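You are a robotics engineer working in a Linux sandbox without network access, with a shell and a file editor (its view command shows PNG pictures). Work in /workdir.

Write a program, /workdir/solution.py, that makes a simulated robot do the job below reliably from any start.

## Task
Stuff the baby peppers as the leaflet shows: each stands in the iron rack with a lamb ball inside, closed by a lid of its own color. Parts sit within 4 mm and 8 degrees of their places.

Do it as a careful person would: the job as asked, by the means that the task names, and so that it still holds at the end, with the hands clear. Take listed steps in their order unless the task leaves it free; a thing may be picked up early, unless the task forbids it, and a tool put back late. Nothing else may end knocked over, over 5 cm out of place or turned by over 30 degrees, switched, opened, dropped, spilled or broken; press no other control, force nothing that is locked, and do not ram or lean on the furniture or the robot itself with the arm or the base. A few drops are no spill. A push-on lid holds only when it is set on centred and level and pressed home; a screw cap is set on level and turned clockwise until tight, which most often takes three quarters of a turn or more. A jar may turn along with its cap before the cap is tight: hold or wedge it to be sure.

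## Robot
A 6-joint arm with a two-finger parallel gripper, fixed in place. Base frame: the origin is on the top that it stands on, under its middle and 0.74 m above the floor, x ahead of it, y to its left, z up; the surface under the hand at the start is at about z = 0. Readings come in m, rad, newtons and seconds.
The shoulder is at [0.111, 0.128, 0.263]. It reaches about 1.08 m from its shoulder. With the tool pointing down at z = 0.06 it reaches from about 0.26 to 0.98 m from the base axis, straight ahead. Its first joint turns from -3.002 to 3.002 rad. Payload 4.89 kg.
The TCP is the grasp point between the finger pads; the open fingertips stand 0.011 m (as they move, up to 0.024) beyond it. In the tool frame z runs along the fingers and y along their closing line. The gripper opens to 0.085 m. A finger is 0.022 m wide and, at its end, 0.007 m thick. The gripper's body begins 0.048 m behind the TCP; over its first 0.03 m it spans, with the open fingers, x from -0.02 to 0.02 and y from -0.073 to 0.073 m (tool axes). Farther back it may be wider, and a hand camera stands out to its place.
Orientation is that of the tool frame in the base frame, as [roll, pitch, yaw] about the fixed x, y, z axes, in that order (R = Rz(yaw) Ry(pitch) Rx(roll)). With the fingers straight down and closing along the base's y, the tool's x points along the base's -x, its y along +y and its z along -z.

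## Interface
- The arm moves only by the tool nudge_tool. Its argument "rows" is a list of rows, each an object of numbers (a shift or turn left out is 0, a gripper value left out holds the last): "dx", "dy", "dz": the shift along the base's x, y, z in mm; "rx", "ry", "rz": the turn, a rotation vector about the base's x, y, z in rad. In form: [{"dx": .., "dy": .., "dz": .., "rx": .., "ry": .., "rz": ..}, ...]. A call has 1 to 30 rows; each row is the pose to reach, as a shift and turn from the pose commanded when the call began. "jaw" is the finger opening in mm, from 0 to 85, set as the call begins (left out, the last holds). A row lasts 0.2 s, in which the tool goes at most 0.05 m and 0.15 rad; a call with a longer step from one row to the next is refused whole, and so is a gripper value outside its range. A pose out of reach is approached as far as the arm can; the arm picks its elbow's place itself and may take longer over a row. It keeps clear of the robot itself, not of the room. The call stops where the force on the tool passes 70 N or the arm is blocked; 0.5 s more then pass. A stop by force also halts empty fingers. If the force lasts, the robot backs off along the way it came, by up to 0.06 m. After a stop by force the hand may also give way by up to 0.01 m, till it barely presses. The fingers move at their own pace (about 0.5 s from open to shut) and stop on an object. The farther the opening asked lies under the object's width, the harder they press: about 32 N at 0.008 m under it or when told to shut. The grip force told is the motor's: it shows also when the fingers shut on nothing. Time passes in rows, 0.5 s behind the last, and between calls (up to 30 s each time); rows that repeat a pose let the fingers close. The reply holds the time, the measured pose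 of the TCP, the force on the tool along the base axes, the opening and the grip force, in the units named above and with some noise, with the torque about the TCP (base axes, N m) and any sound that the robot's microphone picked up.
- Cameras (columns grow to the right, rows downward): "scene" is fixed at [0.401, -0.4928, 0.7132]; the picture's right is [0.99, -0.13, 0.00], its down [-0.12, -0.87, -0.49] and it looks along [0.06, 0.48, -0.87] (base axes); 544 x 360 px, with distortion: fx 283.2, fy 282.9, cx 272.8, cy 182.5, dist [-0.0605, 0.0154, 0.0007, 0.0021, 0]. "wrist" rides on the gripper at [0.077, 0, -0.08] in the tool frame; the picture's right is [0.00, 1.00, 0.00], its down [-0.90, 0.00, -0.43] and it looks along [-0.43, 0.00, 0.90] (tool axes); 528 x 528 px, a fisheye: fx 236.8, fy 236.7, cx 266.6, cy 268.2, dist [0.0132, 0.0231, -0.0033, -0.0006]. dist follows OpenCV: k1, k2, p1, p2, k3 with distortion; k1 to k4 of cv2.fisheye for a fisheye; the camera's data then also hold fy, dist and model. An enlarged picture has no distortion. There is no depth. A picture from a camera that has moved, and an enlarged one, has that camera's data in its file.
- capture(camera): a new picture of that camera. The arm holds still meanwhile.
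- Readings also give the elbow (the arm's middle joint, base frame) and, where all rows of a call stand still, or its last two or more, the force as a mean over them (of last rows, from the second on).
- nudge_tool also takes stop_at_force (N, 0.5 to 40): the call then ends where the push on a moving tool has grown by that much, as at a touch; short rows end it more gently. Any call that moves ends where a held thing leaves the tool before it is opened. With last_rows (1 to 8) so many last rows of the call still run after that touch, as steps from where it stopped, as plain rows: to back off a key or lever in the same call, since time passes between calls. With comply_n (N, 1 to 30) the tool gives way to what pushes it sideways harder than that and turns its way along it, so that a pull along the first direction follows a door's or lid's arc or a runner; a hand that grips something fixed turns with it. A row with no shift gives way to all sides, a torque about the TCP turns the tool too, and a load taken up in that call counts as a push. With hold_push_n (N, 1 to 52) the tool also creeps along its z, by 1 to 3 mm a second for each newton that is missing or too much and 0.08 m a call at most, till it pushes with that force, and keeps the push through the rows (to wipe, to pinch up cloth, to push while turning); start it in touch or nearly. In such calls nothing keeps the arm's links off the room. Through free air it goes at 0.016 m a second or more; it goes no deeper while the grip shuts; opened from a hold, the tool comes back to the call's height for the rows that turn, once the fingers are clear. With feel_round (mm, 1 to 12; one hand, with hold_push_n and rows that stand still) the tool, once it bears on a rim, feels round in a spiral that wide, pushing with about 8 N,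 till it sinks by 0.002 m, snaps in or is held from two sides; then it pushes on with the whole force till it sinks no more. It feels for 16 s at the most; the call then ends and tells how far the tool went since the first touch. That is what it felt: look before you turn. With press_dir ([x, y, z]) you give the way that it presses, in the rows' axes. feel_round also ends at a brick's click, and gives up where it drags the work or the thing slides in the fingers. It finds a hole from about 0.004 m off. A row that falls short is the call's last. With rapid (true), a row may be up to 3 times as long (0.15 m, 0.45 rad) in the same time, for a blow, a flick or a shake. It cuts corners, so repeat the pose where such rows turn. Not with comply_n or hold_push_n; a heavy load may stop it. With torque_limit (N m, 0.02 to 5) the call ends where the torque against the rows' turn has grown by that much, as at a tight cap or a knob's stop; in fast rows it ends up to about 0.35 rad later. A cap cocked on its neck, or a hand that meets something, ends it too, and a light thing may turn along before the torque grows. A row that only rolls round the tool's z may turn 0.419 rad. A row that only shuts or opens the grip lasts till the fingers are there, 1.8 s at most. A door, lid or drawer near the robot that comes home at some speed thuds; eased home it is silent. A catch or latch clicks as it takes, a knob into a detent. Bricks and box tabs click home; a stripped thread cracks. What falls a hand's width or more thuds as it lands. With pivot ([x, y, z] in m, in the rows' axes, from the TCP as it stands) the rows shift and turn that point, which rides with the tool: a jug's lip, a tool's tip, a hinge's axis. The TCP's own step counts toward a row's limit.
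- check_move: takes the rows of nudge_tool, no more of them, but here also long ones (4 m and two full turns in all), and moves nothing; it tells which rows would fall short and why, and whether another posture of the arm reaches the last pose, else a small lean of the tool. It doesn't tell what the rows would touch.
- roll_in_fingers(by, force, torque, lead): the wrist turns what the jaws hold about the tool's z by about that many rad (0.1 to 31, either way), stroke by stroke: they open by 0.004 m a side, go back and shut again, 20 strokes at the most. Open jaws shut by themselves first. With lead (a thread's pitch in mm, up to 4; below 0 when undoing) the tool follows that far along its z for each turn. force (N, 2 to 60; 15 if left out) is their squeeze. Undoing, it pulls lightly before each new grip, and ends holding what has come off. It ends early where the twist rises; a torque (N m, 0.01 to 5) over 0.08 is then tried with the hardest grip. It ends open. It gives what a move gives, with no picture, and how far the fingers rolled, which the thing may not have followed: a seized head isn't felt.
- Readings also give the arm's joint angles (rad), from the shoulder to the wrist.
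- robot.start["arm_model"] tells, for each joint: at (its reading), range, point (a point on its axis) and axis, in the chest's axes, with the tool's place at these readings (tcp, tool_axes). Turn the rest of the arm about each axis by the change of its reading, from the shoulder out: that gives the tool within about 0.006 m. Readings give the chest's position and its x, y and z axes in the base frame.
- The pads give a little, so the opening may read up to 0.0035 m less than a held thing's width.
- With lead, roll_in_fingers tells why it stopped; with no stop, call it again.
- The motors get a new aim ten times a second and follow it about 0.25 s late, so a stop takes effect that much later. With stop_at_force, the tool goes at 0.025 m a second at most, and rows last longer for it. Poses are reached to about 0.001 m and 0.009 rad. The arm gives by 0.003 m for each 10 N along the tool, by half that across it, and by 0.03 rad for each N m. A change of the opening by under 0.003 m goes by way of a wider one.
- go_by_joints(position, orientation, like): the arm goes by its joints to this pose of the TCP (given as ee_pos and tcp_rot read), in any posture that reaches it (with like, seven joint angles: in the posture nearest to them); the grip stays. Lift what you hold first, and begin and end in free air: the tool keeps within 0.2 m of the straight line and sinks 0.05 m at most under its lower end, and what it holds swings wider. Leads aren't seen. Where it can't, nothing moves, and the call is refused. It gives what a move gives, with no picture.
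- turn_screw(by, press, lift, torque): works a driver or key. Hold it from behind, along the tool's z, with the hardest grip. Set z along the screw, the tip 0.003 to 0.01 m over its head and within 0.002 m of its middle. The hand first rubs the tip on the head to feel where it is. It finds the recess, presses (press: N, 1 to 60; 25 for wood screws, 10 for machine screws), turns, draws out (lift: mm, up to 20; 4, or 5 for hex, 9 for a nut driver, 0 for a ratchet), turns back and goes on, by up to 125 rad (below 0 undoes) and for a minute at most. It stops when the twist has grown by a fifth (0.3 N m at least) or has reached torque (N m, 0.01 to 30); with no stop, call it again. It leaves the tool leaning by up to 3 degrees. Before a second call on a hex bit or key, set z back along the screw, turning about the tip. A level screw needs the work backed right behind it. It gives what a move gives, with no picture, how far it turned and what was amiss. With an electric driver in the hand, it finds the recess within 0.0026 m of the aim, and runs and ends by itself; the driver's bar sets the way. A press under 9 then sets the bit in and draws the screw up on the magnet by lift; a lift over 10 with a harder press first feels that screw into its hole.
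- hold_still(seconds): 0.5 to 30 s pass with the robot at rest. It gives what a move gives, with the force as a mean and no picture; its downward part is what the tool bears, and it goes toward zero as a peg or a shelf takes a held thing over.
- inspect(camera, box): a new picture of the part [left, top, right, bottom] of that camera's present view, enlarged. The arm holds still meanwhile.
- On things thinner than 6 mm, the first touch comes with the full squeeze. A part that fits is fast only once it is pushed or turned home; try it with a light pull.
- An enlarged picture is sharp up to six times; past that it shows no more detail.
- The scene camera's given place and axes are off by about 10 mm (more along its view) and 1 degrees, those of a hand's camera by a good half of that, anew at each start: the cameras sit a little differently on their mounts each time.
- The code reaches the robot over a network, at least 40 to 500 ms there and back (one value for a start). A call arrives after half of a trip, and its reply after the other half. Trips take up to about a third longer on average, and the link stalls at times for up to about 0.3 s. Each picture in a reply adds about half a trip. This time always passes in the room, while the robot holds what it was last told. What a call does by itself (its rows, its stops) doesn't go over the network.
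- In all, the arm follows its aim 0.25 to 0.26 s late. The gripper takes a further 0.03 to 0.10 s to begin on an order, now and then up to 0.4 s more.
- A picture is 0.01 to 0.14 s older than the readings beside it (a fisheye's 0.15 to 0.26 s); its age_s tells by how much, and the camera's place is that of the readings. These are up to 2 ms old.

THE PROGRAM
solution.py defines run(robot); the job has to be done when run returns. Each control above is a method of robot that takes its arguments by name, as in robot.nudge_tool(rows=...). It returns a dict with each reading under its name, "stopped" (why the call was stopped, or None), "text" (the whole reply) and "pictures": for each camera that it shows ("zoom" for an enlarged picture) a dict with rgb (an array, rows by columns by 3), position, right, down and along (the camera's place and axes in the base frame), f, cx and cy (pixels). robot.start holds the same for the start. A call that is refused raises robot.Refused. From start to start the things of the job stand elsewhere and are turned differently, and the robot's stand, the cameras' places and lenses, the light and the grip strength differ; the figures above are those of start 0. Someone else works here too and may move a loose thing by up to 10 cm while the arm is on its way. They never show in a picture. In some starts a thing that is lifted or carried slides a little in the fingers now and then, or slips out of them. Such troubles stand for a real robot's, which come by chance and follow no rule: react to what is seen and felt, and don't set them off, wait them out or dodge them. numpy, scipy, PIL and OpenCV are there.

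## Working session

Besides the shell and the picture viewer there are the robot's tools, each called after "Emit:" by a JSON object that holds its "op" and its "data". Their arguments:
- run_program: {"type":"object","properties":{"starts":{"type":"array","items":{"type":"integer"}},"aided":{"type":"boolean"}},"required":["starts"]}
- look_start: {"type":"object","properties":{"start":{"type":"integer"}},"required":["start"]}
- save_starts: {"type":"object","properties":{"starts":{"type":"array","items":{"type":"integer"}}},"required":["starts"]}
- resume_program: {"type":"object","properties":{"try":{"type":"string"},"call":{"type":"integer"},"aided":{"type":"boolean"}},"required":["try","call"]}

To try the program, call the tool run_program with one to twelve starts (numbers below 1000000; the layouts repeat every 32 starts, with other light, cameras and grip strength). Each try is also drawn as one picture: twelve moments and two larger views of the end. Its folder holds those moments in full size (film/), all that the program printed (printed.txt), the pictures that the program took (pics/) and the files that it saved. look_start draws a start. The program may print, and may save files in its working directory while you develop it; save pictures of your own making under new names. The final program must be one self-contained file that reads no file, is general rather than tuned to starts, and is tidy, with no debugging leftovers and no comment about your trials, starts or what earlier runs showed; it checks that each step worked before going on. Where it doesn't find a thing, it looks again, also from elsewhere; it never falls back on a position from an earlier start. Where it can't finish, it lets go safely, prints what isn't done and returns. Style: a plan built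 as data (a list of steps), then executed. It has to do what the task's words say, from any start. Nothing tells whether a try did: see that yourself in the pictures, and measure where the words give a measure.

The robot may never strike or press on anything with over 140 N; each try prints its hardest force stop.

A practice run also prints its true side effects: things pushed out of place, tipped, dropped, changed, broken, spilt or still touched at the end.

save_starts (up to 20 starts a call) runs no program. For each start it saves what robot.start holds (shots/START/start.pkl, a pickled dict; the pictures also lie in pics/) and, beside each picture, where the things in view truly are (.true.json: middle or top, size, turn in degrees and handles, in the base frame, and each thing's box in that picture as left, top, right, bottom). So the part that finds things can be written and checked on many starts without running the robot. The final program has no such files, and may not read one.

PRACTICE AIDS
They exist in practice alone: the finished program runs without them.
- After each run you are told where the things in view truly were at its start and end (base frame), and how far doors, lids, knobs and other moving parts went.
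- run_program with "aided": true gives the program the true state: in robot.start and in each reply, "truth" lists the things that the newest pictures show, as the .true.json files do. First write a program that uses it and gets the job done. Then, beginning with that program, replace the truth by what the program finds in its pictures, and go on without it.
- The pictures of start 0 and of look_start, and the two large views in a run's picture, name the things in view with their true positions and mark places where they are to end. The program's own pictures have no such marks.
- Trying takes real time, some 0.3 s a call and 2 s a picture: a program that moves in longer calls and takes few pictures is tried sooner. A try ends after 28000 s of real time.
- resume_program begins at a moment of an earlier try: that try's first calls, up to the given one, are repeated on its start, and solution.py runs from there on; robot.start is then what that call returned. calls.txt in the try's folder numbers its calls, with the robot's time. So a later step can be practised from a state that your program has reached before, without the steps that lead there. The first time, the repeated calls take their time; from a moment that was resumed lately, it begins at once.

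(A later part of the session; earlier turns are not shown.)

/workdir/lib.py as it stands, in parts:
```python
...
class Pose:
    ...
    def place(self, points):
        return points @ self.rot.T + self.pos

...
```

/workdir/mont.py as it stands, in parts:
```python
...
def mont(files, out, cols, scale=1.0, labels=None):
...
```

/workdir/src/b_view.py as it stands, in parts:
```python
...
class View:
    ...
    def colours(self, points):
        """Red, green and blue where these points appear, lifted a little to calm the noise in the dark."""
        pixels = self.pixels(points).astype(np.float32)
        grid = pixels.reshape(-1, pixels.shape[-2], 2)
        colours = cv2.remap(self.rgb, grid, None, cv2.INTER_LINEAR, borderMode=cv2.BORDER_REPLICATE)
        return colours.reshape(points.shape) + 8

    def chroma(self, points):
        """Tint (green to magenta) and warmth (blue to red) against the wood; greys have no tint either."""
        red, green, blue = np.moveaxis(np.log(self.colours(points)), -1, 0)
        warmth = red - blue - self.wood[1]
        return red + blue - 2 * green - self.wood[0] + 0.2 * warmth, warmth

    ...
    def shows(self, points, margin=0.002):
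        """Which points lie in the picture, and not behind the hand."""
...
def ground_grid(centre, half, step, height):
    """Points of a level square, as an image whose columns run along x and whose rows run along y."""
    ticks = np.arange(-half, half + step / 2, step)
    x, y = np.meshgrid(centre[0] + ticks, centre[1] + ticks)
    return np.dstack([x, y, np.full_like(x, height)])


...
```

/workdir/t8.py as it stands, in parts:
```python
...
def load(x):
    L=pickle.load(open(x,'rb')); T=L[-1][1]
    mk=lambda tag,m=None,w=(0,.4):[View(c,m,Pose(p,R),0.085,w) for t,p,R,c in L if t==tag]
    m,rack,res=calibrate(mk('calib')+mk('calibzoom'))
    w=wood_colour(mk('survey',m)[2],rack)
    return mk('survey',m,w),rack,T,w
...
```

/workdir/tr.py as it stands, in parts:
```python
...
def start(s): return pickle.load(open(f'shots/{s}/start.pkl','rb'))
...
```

```bash
cd /workdir && cat src/c_rack.py src/d_parts.py
```

```text
# ---------------------------------------------------------------- the rack

def search_rack(view, filled=()):
    """The best match of the rack's hole pattern in a view, and its score from 0 to 1."""
    step = 0.0025
    grid = ground_grid(view.camera.pos, min(0.45, 1.4 * view.camera.pos[2]), step, RACK_TOP)
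    shown = view.shows(grid)
    grey = cv2.GaussianBlur(np.log(view.colours(grid)).mean(-1), (0, 0), 0.7)
    slope = cv2.Sobel(grey, cv2.CV_32F, 1, 0) + 1j * cv2.Sobel(grey, cv2.CV_32F, 0, 1)
    direction = shown * slope ** 2 / (np.abs(slope) ** 2 + 0.1 ** 2)
    spokes = ground_grid((0, 0), 12 * step, step, 0)
    ring = np.maximum(1 - np.abs(flat_distance(spokes, 0) - HOLE_RADIUS) / step, 0)
    kernel = ring / ring.sum() * np.exp(2j * bearing(spokes))
    circles = cv2.filter2D(direction.real, -1, kernel.real) + cv2.filter2D(direction.imag, -1, kernel.imag)
    evidence = [circles] * len(HOLES)
    for hole in filled:
        rims = view.likeness(grid + (RACK_FLOOR + PEPPER_HEIGHT - RACK_TOP) * UP, HOLE_COLOURS[hole]) * shown
        evidence[hole] = cv2.filter2D(rims, -1, ring / ring.sum())
    best = (-1.0, None)
    for yaw in np.radians(np.arange(0, 360 if filled else 180, 1.5)):
        shifts = np.round(HOLES @ turn(yaw * UP).T / step).astype(int)
        score = sum(np.roll(image, (-dy, -dx), (0, 1)) for image, (dx, dy, _) in zip(evidence, shifts)) / len(HOLES)
        cell = np.unravel_index(score.argmax(), score.shape)
        if score[cell] > best[0]:
            best = (score[cell], Pose(grid[cell] * [1, 1, 0], turn(yaw * UP)))
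    return best[1], best[0]


def hole_edges(view, rack, holes, span):
    """Points on the holes' upper edges, with their holes' numbers. A hole's far wall blurs its edge there."""
    number, angle = (a.ravel() for a in np.meshgrid(holes, np.linspace(0, 2 * np.pi, 60, endpoint=False)))
    outward = heading(angle)
    points = rack.place(HOLES[number]) + HOLE_RADIUS * outward
    offsets = np.linspace(-span, span, 25)
    lines = points[:, None] + offsets[:, None] * outward[:, None]
    offset, strength = strongest_edges(np.abs(view.contrast(lines, offsets)), offsets)
    near_side = np.sum(unit(view.camera.pos - points) * outward, -1) > -0.05
    usable = near_side & view.shows(points, 0.004)
    good = usable & (strength > 25)
    return (points + offset[:, None] * outward)[good], number[good], usable.sum()


def refine_rack(view, rack, holes):
    """Fits the rack to the edges of these holes. Gives its pose and the share of the edges that agree."""
    share = 0.0
    for span in (0.005, 0.002, 0.0015):
        points, number, sought = hole_edges(view, rack, holes, span)
        if len(points) < 12:
            return rack, 0.0

        def moved(change, rack=rack):
            return Pose(rack.pos + [change[0], change[1], 0], turn(change[2] * UP) @ rack.rot)

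        def misfit(change):
            radial = flat_distance(points, moved(change).place(HOLES[number])) - HOLE_RADIUS
            return np.append(radial, 0.02 * change[2])

        solution = least_squares(misfit, np.zeros(3), loss="cauchy", f_scale=span / 5, x_scale=(1, 1, 10))
        rack, share = moved(solution.x), np.sum(np.abs(solution.fun[:-1]) < 0.0006) / sought
    return rack, share


def calibrate(views):
    """The error of the camera's mount and the rack's pose, from views of the empty rack from several sides."""
    sightings, rack = [], None
    for view in views:
        found, score = search_rack(view)
        if score < 0.35:
            continue
        rack = rack or found
        found = Pose(found.pos, turn((rack.yaw + wrap(found.yaw - rack.yaw, np.pi)) * UP))
        found, _ = refine_rack(view, found, range(len(HOLES)))
        points, number, _ = hole_edges(view, found, range(len(HOLES)), 0.003)
        sightings.append((view, view.camera.local(points), number))
    if len(sightings) < 3:
        raise Trouble("the rack shows in too few pictures")

    def unpack(x):
        return Pose(x[:3], turn(x[3:6])), Pose(rack.pos + [x[6], x[7], 0], turn(x[8] * UP) @ rack.rot)

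    def misfit(x):
        mount_error, pose = unpack(x)
        radial = []
        for view, rays, number in sightings:
            camera = view.given @ mount_error
            rays = rays @ camera.rot.T
            points = camera.pos + rays * ((RACK_TOP - camera.pos[2]) / rays[:, 2:])
            radial.append(flat_distance(points, pose.place(HOLES[number])) - HOLE_RADIUS)
        return np.concatenate(radial)

    x = np.zeros(9)
    for scale in (0.002, 0.0002):
        x = least_squares(misfit, x, loss="cauchy", f_scale=scale, x_scale="jac").x
    return *unpack(x), np.median(np.abs(misfit(x)))


def wood_colour(view, rack):
    """The table's tint and warmth, from the wood beside the rack."""
    points = rack.place(ground_grid((0, 0), 0.22, 0.005, 0))
    red, green, blue = np.log(view.colours(points)[view.shows(points)]).T
    tint, warmth = red + blue - 2 * green, red - blue
    plain = np.abs(tint - np.median(tint)) < 0.2
    wood = plain & (warmth > np.percentile(warmth[plain], 90) - 0.25)
    return np.median(tint[wood]), np.median(warmth[wood])


# ---------------------------------------------------------------- the parts

def lathe(profile, notch=0.0):
    """Points of a turned body with four lobes, from its (height, radius) pairs in mm; the notches lie on its axes."""
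    angle = np.linspace(0, 2 * np.pi, 64, endpoint=False)
    ring = heading(angle) * (1 - notch * (1 - np.abs(np.sin(2 * angle)) ** 0.8))[:, None]
    return np.concatenate([ring * radius + height * UP for height, radius in profile]) / 1000


# A pepper's and a lid's origin is the middle of its foot, a ball's its centre.
BODIES = {
    "pepper": lathe([(0, 15), (2, 19.3), (5, 20.8), (10, 22), (20, 24), (30, 25.6), (38, 26.8), (43, 27.2),
                     (48, 26.6), (52, 25.5)], notch=0.067),
    "lid": np.vstack([lathe([(6, 25.4), (9, 25.3), (12, 24.5), (15, 21.8), (17, 15)], notch=0.067),
                      lathe([(0, 15), (1.5, 17), (4, 18)])]),
    "ball": lathe([(16.3 * np.sin(a), 16.3 * np.cos(a)) for a in np.linspace(-1.5, 1.5, 21)]),
}
MOUTH = lathe([(52, 21.3)], notch=0.07)
STEM = lathe([(16, 6), (39, 6)])
MIDDLES = {"pepper": 0.029, "lid": 0.010, "ball": 0.0}


@dataclass(eq=False)
class Part:
    kind: str
    colour: str
    pose: Pose
    score: float = 0.0

    def __str__(self):
        return f"{self.colour} {self.kind}"

    def at(self, pose):
        return Part(self.kind, self.colour, pose, self.score)

    @property
    def middle(self):
        return self.pose.place(MIDDLES[self.kind] * UP)

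    @property
    def pieces(self):
        """The convex pieces that make it up, as points."""
        return [self.pose.place(piece) for piece in [BODIES[self.kind]] + [STEM] * (self.kind == "lid")]


def flatten(points, eye, towards):
    """Points as seen from the eye when it looks towards a place."""
    axis = unit(towards - eye)
    across = unit(np.cross(axis, [0.6, 0.8, 0.01]))
    rays = points - eye
    return np.stack([rays @ across, rays @ np.cross(axis, across)], -1) / np.maximum(rays @ axis, 1e-3)[..., None]


def rim_of(points, eye):
    """The points of a convex body that make its outline, in order."""
    flat = flatten(points, eye, points.mean(0)).astype(np.float32)
    return points[cv2.convexHull(flat, returnPoints=False)[:, 0]], flat


def sample_loop(loop, eye, count=90):
    """Evenly spread points of a closed curve, and their outward normals square to the line of sight."""
    loop = np.vstack([loop, loop[:1]])
    length = np.append(0, np.cumsum(np.linalg.norm(np.diff(unit(loop - eye), axis=0), axis=1)))
    spots = np.linspace(0, length[-1], count, endpoint=False)
    points = np.stack([np.interp(spots, length, axis) for axis in loop.T], -1)
    normals = unit(np.cross(np.roll(points, -1, 0) - np.roll(points, 1, 0), points - eye))
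    return points, normals * np.sign(np.sum(normals * (points - points.mean(0))))


def covered(points, piece, eye, margin=0.0015):
    """Which points appear on a convex piece, or just beside it."""
    middle = piece.mean(0)
    hull = cv2.convexHull(flatten(piece, eye, middle).astype(np.float32))[:, 0]
    sides = np.roll(hull, -1, 0) - hull
    outward = unit(np.stack([sides[:, 1], -sides[:, 0]], -1))
    beyond = flatten(points, eye, middle) @ outward.T - np.sum(hull * outward, -1)
    return beyond.max(-1) < margin / np.linalg.norm(middle - eye)


def outline(part, view, others=()):
    """Points and normals of the part's outline, without those that the hand, its stem or other parts spoil."""
    eye = view.camera.pos
    body, *spoilers = part.pieces
    points, normals = sample_loop(rim_of(body, eye)[0], eye)
    for other in others:
        in_front = np.linalg.norm(other.middle - eye) < np.linalg.norm(part.middle - eye)
        if flat_distance(other.middle, part.middle) < 0.15 and (in_front or other.colour == part.colour):
            spoilers += other.pieces
    clear = view.shows(points)
    for piece in spoilers:
        clear &= ~covered(points, piece, eye)
    return points[clear], normals[clear]


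def measure(part, view, span, others):
    """Edge points of the part, their normals, how far off each is found in the view, and whether it is."""
    offsets = np.linspace(-span, span, 21)
    pixel = np.linalg.norm(part.middle - view.camera.pos) / view.lens["f"]
    points, normals = outline(part, view, others)
    if len(points) < 3:
        return points, normals, np.zeros(len(points)), np.zeros(len(points), bool)
    lines = points[:, None] + offsets[:, None] * normals[:, None]
    step = max(1.2 * pixel, span / 4) * normals[:, None]
    drop = view.likeness(lines - step, part.colour) - view.likeness(lines + step, part.colour)
    tint = view.chroma(lines)[0] * (1 if part.colour in ("red", "lamb") else -1)
    offset, strength = strongest_edges(drop * np.maximum(-np.gradient(tint, axis=1), 0) ** 0.5, offsets)
    found = (strength > 0) & (drop.max(1) > 0.3)
    opening = part.pose.rot[:, 2] @ unit(view.camera.pos - part.pose.place(PEPPER_HEIGHT * UP))
    if part.kind == "pepper" and opening > 0.25 and pixel < 0.0006:
        mouth, outward = sample_loop(part.pose.place(MOUTH), view.camera.pos)
        clear = view.shows(mouth)
        lines = mouth[:, None] + offsets[:, None] * outward[:, None]
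        shift, contrast = strongest_edges(view.contrast(lines, offsets), offsets)
        points, normals = np.vstack([points, mouth[clear]]), np.vstack([normals, outward[clear]])
        offset, found = np.append(offset, shift[clear]), np.append(found, contrast[clear] > 80)
    return points, normals, offset, found


def freedom(shift, rock, axes=np.eye(3)):
    """How far a part may plausibly be shifted along and rocked about these axes, as a 6 by 6 matrix."""
    matrix = np.zeros((6, 6))
    matrix[:3, :3], matrix[3:, 3:] = axes * shift, axes * rock
    return matrix


def fit(part, views, free, others=(), spans=(0.006, 0.004, 0.003, 0.002, 0.0015, 0.0015)):
    """Moves the part until its edges lie on those in the views; its score is the share that then do."""
    total = np.zeros(6)
    for span in spans:
        points, normals, offset, found = (np.concatenate(column) for column in
                                          zip(*(measure(part, view, max(span, view.blur(part)), others)
                                                for view in views)))
        if found.sum() < 12:
            return Part(part.kind, part.colour, part.pose, 0.0)
        middle = part.middle
        rows = np.hstack([normals, np.cross(points - middle, normals)]) @ free
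        tolerance = max(span / 3, 0.0006, min(view.blur(part) for view in views) / 3)
        change = np.zeros(6)
        for _ in range(5):
            weight = found / (1 + ((offset - rows @ change) / tolerance) ** 2) ** 2 / (3 * tolerance) ** 2
            change = np.linalg.solve(rows.T * weight @ rows + np.eye(6), rows.T * weight @ offset - total)
        total += change
        shift, rock = np.split(free @ change, 2)
        part = part.at(Pose(middle + shift + turn(rock) @ (part.pose.pos - middle), turn(rock) @ part.pose.rot))
    part.score = np.mean(found & (np.abs(offset - rows @ change) < 1.5 * tolerance))
    return part


def slide_into_place(part, views, half, others=()):
    """Slides the part sideways to where its colour fills its outline best; its score tells how well."""
    shifts = ground_grid((0, 0), half, 0.003, 0).reshape(-1, 1, 3)
    total, count = 0.0, 30
    for view in views:
        points, normals = (a[::2] for a in outline(part, view, others))
        if len(points) > 3:
            inside, outside = (view.likeness(points + shifts + side * normals, part.colour) for side in (-0.003, 0.003))
            total, count = total + (inside - outside).sum(1), count + len(points)
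    score = np.broadcast_to(total / max(count - 30, 30), len(shifts))
    return Part(part.kind, part.colour, part.pose.shifted(shifts[score.argmax(), 0]), score.max())


def colour_spots(views, centre, half, colour, height):
    """Places at this height that most views show in that colour."""
    grid = ground_grid(centre, half, 0.003, height)
    shown = [view.shows(grid) for view in views]
    votes = sum(view.likeness(grid, colour) * seen for view, seen in zip(views, shown)) / np.maximum(sum(shown), 1)
    votes = cv2.GaussianBlur(votes.astype(np.float32), (0, 0), 2.7)
    peaks = (votes >= cv2.dilate(votes, np.ones((13, 13)))) & (votes > 0.35)
    return grid[peaks][np.argsort(-votes[peaks])]
```

```bash
cd /workdir && cat base.py tr.py t8.py mont.py; nproc; free -g
```

```text
import numpy as np, cv2, pickle
from scipy.spatial.transform import Rotation as Rot

def down(yaw, lean=0.0):
    """yaw: direction in which the camera looks (away from the camera side); lean tips the fingers that way."""
    return (Rot.from_euler('z', yaw) * Rot.from_euler('y', np.pi - lean)).as_matrix()

class Arm:
    def __init__(s, robot):
        s.r = robot; s.take(robot.start); s.log=[]
    def take(s, r):
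        if 'ee_pos' in r:
            s.last = r; s.p = np.array(r['ee_pos']); s.R = Rot.from_euler('xyz', r['tcp_rot']).as_matrix()
        return r
    def move(s, p=None, R=None, step=0.04, hold=0, **kw):
        p = s.p if p is None else np.array(p, float); R = s.R if R is None else R
        d = p - s.p; w = Rot.from_matrix(R @ s.R.T).as_rotvec()
        n = max(1, int(np.ceil(max(np.linalg.norm(d) / step, np.linalg.norm(w) / 0.14))))
        m = min(n, 30 - hold)
        rows = [dict(zip(('dx','dy','dz','rx','ry','rz'), map(float, np.r_[d*1000, w] * k / n))) for k in range(1, m + 1)]
        r = s.take(s.r.nudge_tool(rows=rows + rows[-1:] * hold, **kw))
        if m < n and not r['stopped']: return s.move(p, R, step, hold, **kw)
        return r
    def jaw(s, mm):
        return s.take(s.r.nudge_tool(rows=[{}], jaw=mm))
    def show(s, tag=''):
        l=s.last; print(tag, l['t'], l['ee_pos'], l['tcp_rot'], 'F', l['force'], 'gap', l['finger_gap'], l['grip_force'], l['stopped'], {k:v for k,v in l.items() if k not in ('t','ee_pos','tcp_rot','force','finger_gap','grip_force','stopped','text','torque','joint angles','elbow','chest position','chest axes','pictures','truth','arm_model',"joints allow a turn about the tool's z of")})
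    def cam(s):
        c = dict(s.r.start['pictures']['wrist'])
        R0 = Rot.from_euler('xyz', s.r.start['tcp_rot']).as_matrix(); p0 = np.array(s.r.start['ee_pos'])
        c['position'] = s.p + s.R @ R0.T @ (c['position'] - p0)
        for k in ('right','down','along'): c[k] = s.R @ R0.T @ c[k]
        return c
    def snap(s, tag=''):
        p = s.r.capture(camera='wrist')['pictures']['wrist']; s.log.append((tag, s.p, s.R, p)); return p
    def zoom(s, P, rad, camera='wrist', tag=''):
        c = s.cam() if camera=='wrist' else s.r.start['pictures']['scene']
        P=np.array(P,float); u = proj(P, c); h = max(c['f'] * rad / np.linalg.norm(P - c['position']), 30)
        box=[float(x) for x in (u[0]-h, u[1]-h, u[0]+h, u[1]+h)]
        r = s.r.inspect(camera=camera, box=box); p=r['pictures']['zoom']
        print('zoom', tag, np.round(box), r['text'], p['f'], p['cx'], p['cy'], p['along'], c['along'])
        s.log.append((tag, s.p, s.R, p)); return p
    def save(s):
        pickle.dump(s.log, open('log.pkl','wb'))

def proj(P, c):
    R = np.array([c['right'], c['down'], c['along']]); q = (P - c['position']) @ R.T
    if c.get('model') == 'fisheye':
        r = np.hypot(q[...,0], q[...,1]) + 1e-12; t = np.arctan2(r, q[...,2]); k = c['dist']
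        td = t * (1 + k[0]*t**2 + k[1]*t**4 + k[2]*t**6 + k[3]*t**8)
        x, y = q[...,0]*td/r, q[...,1]*td/r
    else:
        z = np.maximum(q[...,2], 1e-3); x = q[...,0]/z; y = q[...,1]/z
        if 'dist' in c:
            k1,k2,p1,p2,k3 = c['dist']; r2 = x*x+y*y; k = 1+k1*r2+k2*r2*r2
            x, y = x*k+2*p1*x*y+p2*(r2+2*x*x), y*k+p1*(r2+2*y*y)+2*p2*x*y
    return np.stack([c['f']*x + c['cx'], c.get('fy', c['f'])*y + c['cy']], -1)
import json,pickle,numpy as np
def truth(s):
    T={}
    for c in ('scene','wrist'):
        for t in json.load(open(f'shots/{s}/pics/000_{c}.true.json'))['things']:
            T[(t['name'],tuple(t['centre']))]=t
    return list(T.values())
def start(s): return pickle.load(open(f'shots/{s}/start.pkl','rb'))
def room(s):
    r=[t for t in truth(s) if 'rack' in t['name']][0]
    a=np.radians(round(r['yaw']/45)*45)
    R=np.array([[np.cos(a),-np.sin(a)],[np.sin(a),np.cos(a)]])
    p=R.T@r['centre'][:2]
    off=round((p[0]-0.555)/0.05)*0.05
    return a,R,off,p
from lib import *
import glob,pickle,time
np.set_printoptions(precision=2,suppress=True,linewidth=190)
def load(x):
    L=pickle.load(open(x,'rb')); T=L[-1][1]
    mk=lambda tag,m=None,w=(0,.4):[View(c,m,Pose(p,R),0.085,w) for t,p,R,c in L if t==tag]
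    m,rack,res=calibrate(mk('calib')+mk('calibzoom'))
    w=wood_colour(mk('survey',m)[2],rack)
    return mk('survey',m,w),rack,T,w
if __name__=='__main__':
  for x in sorted(glob.glob('runs/009_start*/log.pkl')):
    V,rack,T,w=load(x); t0=time.time(); out=[]; errs=[];good=[]
    for col in ('red','yellow','green','lamb'):
        for s in colour_spots(V,rack.pos,0.5,col,0.016):
            H=[]
            for kind in (('ball',) if col=='lamb' else ('pepper','lid')):
                p=slide_into_place(Part(kind,col,Pose(s*[1,1,0]+(0.019*UP if kind=='ball' else 0))),V,0.015); sc=p.score
                if sc>0.3: p=fit(p,V,freedom((.01,.01,.003 if kind=='ball' else 0),(0,0,0)),spans=(.005,.004))
                H.append((sc,p.score,p))
            H.sort(key=lambda h:-h[0]); sc,fs,p=H[0]
            t=min(T,key=lambda t:flat_distance(t['centre'],p.middle)); d=flat_distance(t['centre'],p.middle)
            ok=d<0.01 and col in t['name'] and (('lid' in t['name'])==(p.kind=='lid'))
            if ok: errs.append(d*1000); good.append((sc,fs,sc-(H[1][0] if len(H)>1 else 0)))
            elif sc>0.25: out.append('%s %.2f %.2f %s'%(p,sc,fs,np.round(rack.local(p.middle)[:2],2)))
    print(x[9:16],np.array(w),len(errs),'max err %.1f'%max(errs),np.min(good,0),'%.1fs'%(time.time()-t0),out)
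import sys, numpy as np
from PIL import Image, ImageDraw
def mont(files, out, cols, scale=1.0, labels=None):
    ims=[Image.open(f).convert('RGB') if isinstance(f,str) else Image.fromarray(f) for f in files]
    ims=[i.resize((int(i.width*scale),int(i.height*scale)),Image.LANCZOS) for i in ims]
    w=max(i.width for i in ims);h=max(i.height for i in ims)
    rows=(len(ims)+cols-1)//cols
    M=Image.new('RGB',(w*cols,h*rows))
    d=ImageDraw.Draw(M)
    for k,i in enumerate(ims):
        M.paste(i,(k%cols*w,k//cols*h))
        d.text((k%cols*w+3,k//cols*h+3),str(labels[k] if labels else k),fill=(255,255,0))
    M.save(out)
2
               total        used        free      shared  buff/cache   available
Mem:               3           0           3           0           0           3
Swap:              0           0           0
```

View /workdir/start0/pics/000_scene.png

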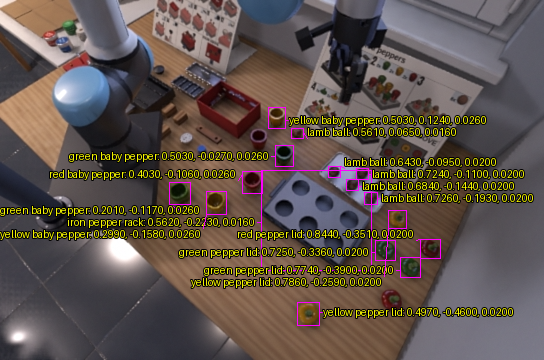

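```bash
cd /workdir && cat > t9.py <<'E'
from t8 import *
from mont import mont
ims=[]
for x in ['runs/009_start33/log.pkl','runs/009_start38/log.pkl']:
    V,rack,T,w=load(x)
    ims+=[v.lens['rgb'] for v in V]
mont(ims,'v/a.png',4,0.75)
E
python3 t9.py; python3 -c "
import pickle
s=pickle.load(open('/workdir/shots/0/start.pkl','rb'))
print({k:(v if k not in ('pictures',) else None) for k,v in s.items()})"
```

```text
{'stopped': None, 'text': 't: 0.0\nee_pos: [0.5963, -0.0678, 0.3356]\ntcp_rot: [3.142, 0.0, 3.142]\nforce: [0.0, -0.2, 0.3]\ntorque: [-0.03, -0.01, -0.03]\nfinger_gap: 0.0851\ngrip_force: 0.0\njoint angles: [-0.377, 0.11, 0.0, 1.738, 1.85, 1.571, -0.377]\nelbow: [0.1056, -0.0103, 0.6848]\nchest position: [-0.0, -0.0001, 0.263]\nchest axes: [[1.0, 0.0, 0.0], [0.0, 1.0, 0.0], [0.0, 0.0, 1.0]]', 't': 0.0, 'ee_pos': [0.5963, -0.0678, 0.3356], 'tcp_rot': [3.142, 0.0, 3.142], 'force': [0.0, -0.2, 0.3], 'torque': [-0.03, -0.01, -0.03], 'finger_gap': 0.0851, 'grip_force': 0.0, 'joint angles': [-0.377, 0.11, 0.0, 1.738, 1.85, 1.571, -0.377], 'elbow': [0.1056, -0.0103, 0.6848], 'chest position': [-0.0, -0.0001, 0.263], 'chest axes': [[1.0, 0.0, 0.0], [0.0, 1.0, 0.0], [0.0, 0.0, 1.0]], 'pictures': None, 'arm_model': {'at': [-0.37647, 0.11013, 0.0, 1.73922, 1.84935, 1.5708, -0.37647], 'range': [[-2.96706, 2.96706], [-1.65806, 1.95477], [0.0, 0.0], [0.03491, 2.86234], [-1.15192, 4.76475], [-2.96706, 2.96706], [-3.05433, 3.05433]], 'point': [[0.06, 0.0, 0.0], [0.1107, 0.1283, 0.0], [0.1107, 0.1283, 0.0], [0.106, -0.0107, 0.4225], [0.4565, -0.1492, 0.3147], [0.5032, -0.0311, 0.3147], [0.5962, -0.0678, 0.2147]], 'axis': [[0.0, 0.0, 1.0], [0.3676, 0.93, 0.0], [0.0, 0.0, 0.0], [0.3676, 0.93, 0.0], [-0.3676, -0.93, 0.0], [-0.93, 0.3676, -0.0001], [0.0001, 0.0, -1.0]], 'slides':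 [False, False, False, False, False, False, False], 'tcp': [0.5962, -0.0678, 0.0727], 'tool_axes': [[-1.0, 0.0, -0.0001], [0.0, 1.0, 0.0], [0.0001, 0.0, -1.0]]}}
```

View /workdir/v/a.png

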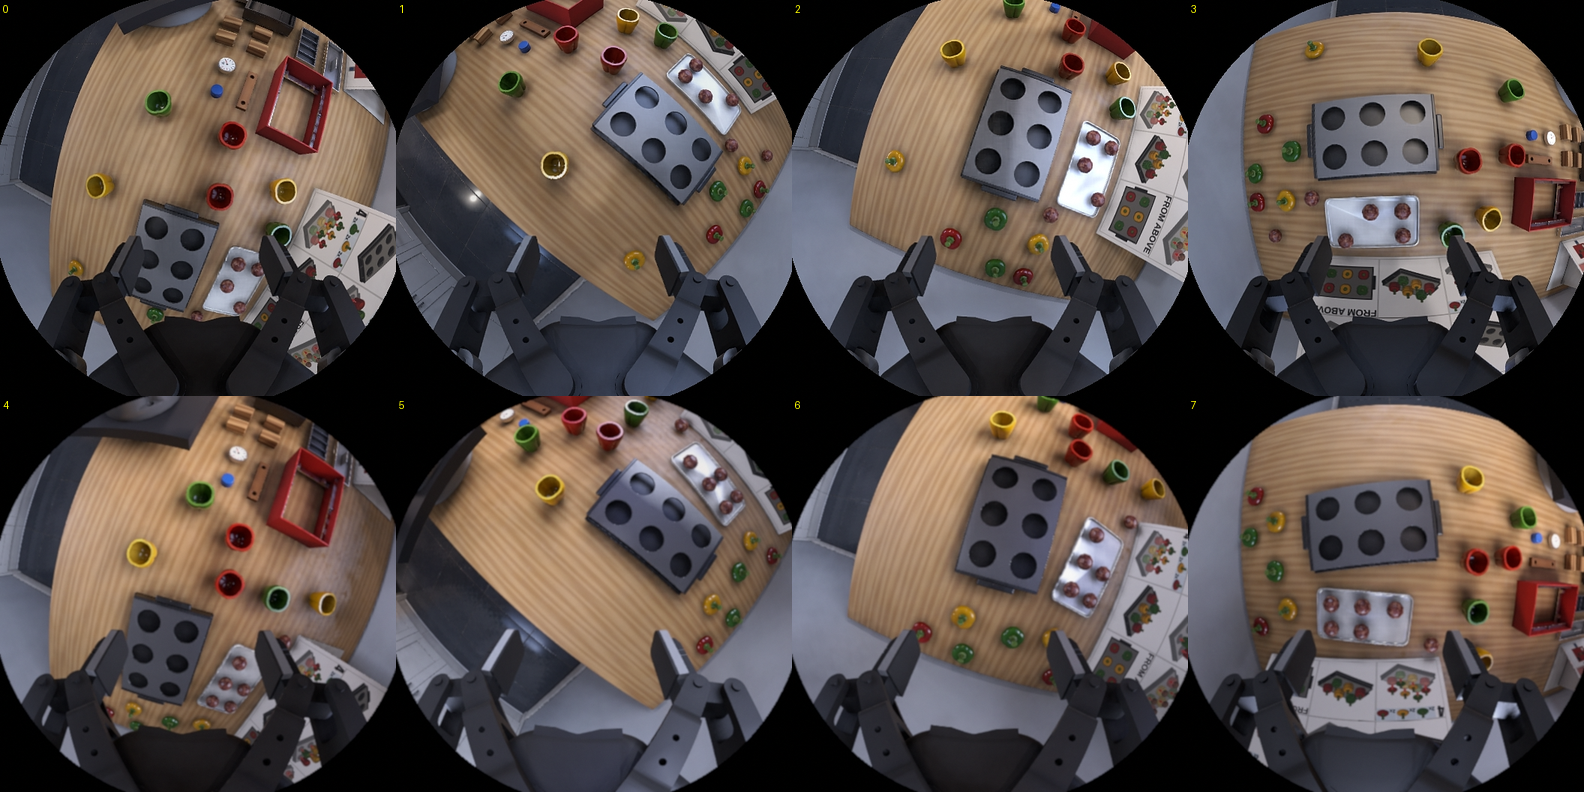

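```bash
cd /workdir && cat > t9.py <<'E'
from t8 import *
from mont import mont
ims=[]
for x in sorted(glob.glob('runs/009_start*/log.pkl')):
    V,rack,T,w=load(x)
    g=ground_grid(rack.pos,0.65,0.005,0)
    bare=np.zeros(g.shape[:2],int); seen=bare.copy()
    for v in V:
        tint,warm=v.chroma(g); s=v.shows(g,0.004)
        b=(np.abs(tint)<0.13)&(warm>-0.27)&(warm<0.35)&s&(v.colours(g).mean(-1)>45)
        bare+=cv2.morphologyEx(b.astype(np.uint8),cv2.MORPH_OPEN,np.ones((2,2))); seen+=s
    im=np.dstack([bare*60,bare*60,(seen>0)*90]).astype(np.uint8)
    for t in T:
        c=(np.array(t['centre'][:2])-g[0,0,:2])/0.005
        cv2.circle(im,(int(c[0]),int(c[1])),2,(255,0,0),-1)
    c=-g[0,0,:2]/0.005; cv2.circle(im,(int(c[0]),int(c[1])),4,(0,255,0),-1)
    ims.append(im[::-1])
mont(ims,'v/a.png',4,1.5)
E
python3 t9.py
```

```text
(no output)
```

View /workdir/v/a.png

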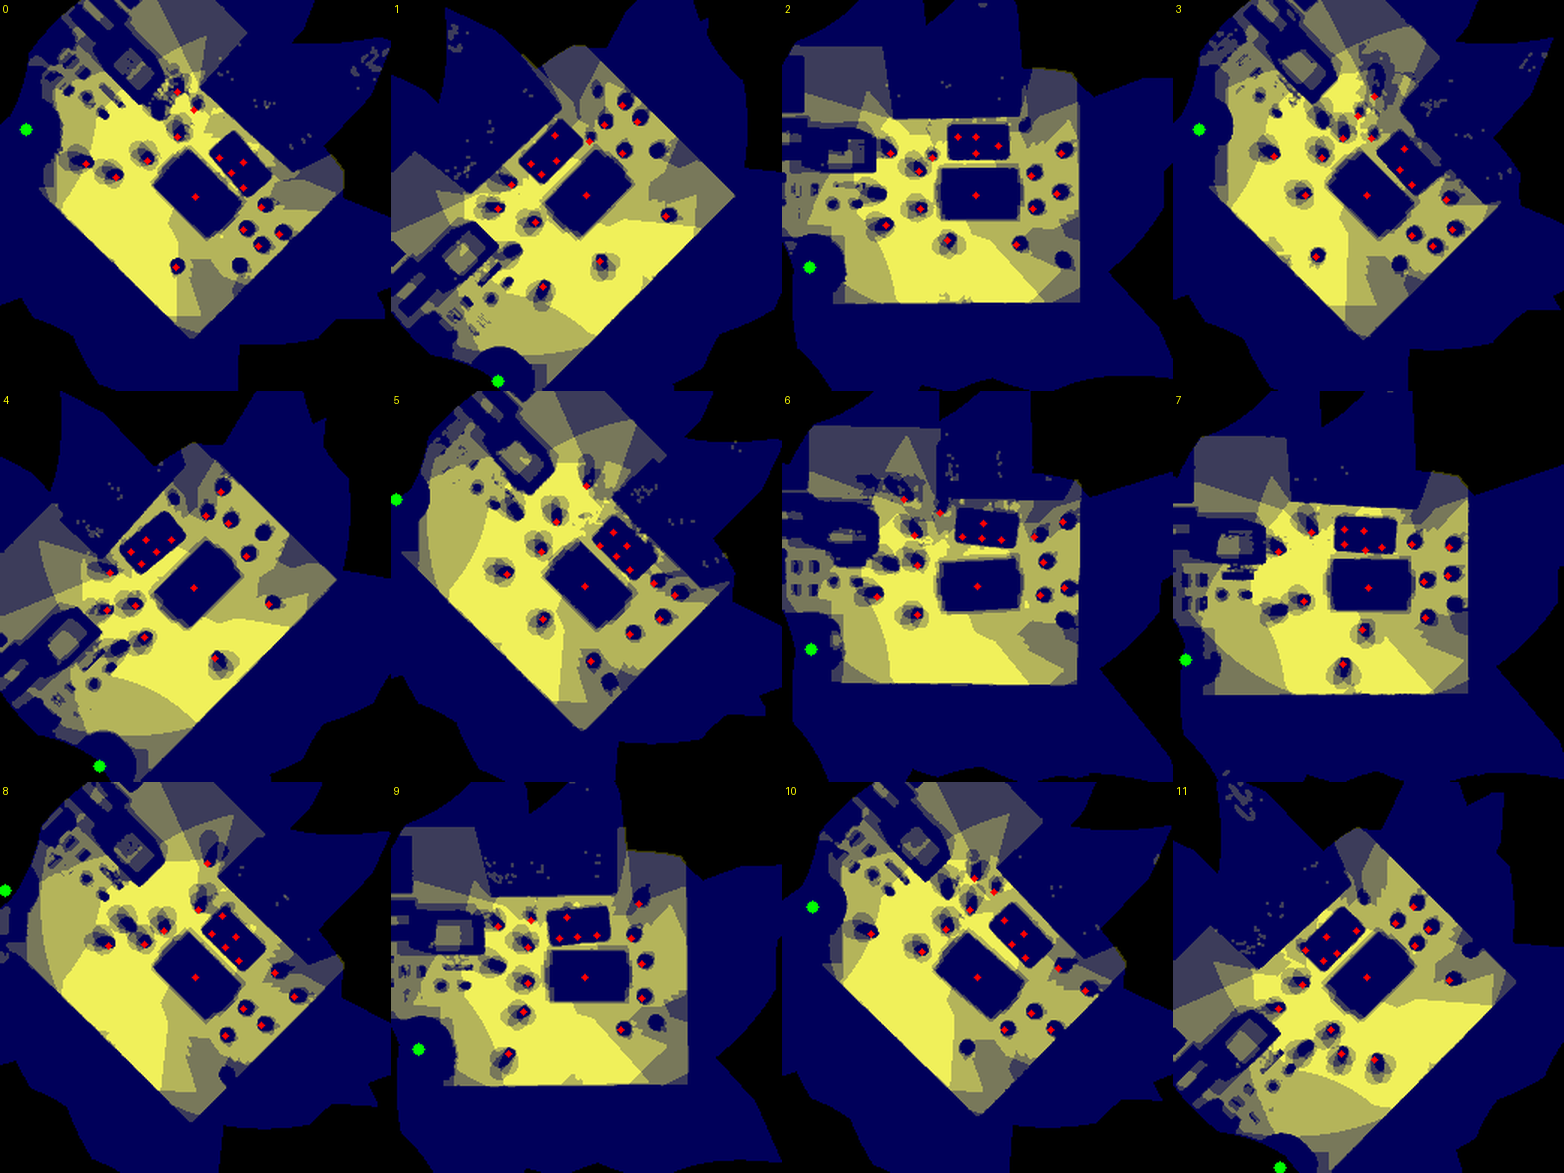

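```bash
cd /workdir && cat > t9.py <<'E'
from t8 import *
from mont import mont
def disc(r): return cv2.getStructuringElement(cv2.MORPH_ELLIPSE,(2*r+1,2*r+1))
ims=[]
for x in sorted(glob.glob('runs/009_start*/log.pkl')):
    V,rack,T,w=load(x)
    g=ground_grid(rack.pos,0.75,0.005,0)
    bare=np.zeros(g.shape[:2],bool)
    for v in V:
        tint,warm=v.chroma(g); s=v.shows(g,0.004)
        bare|=(np.abs(tint)<0.15)&(warm>-0.7*(w[1]+0.13))&(warm<0.35)&s&(v.colours(g).mean(-1)>35)
    n,lab,st,_=cv2.connectedComponentsWithStats(bare.astype(np.uint8),connectivity=8)
    bare=(st[:,4]>400)[lab]&bare
    hid=(~bare).astype(np.uint8)
    cv2.fillConvexPoly(hid,np.round((rack.place(np.array([[1,1,0],[1,-1,0],[-1,-1,0],[-1,1,0]])*[0.15,0.1,0])-g[0,0])[:,:2]/0.005).astype(np.int32),0)
    tall=cv2.morphologyEx(hid,cv2.MORPH_OPEN,disc(15))
    for _ in range(3): tall=cv2.dilate(tall,disc(1))&hid
    im=np.dstack([bare*200,bare*200+hid*90,tall*250]).astype(np.uint8)
    D=cv2.distanceTransform(1-tall,cv2.DIST_L2,5)*0.005; ds=[]
    for t in T:
        c=(np.array(t['centre'][:2])-g[0,0,:2])/0.005
        cv2.circle(im,(int(c[0]),int(c[1])),2,(255,0,0),-1); ds.append(D[int(c[1]),int(c[0])])
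    print(np.sort(ds)[:4])
    ims.append(im[::-1][20:-20,20:-20])
mont(ims,'v/a.png',4,1.5)
E
python3 t9.py
```

```text
[0.05 0.07 0.08 0.13]
[0.05 0.05 0.12 0.14]
[0.06 0.06 0.06 0.07]
[0.06 0.06 0.06 0.08]
[0.06 0.07 0.09 0.11]
[0.08 0.08 0.09 0.1 ]
[0.05 0.06 0.08 0.11]
[0.06 0.07 0.08 0.09]
[0.06 0.07 0.09 0.09]
[0.12 0.15 0.15 0.16]
[0.02 0.05 0.08 0.08]
[0.06 0.06 0.07 0.08]
```

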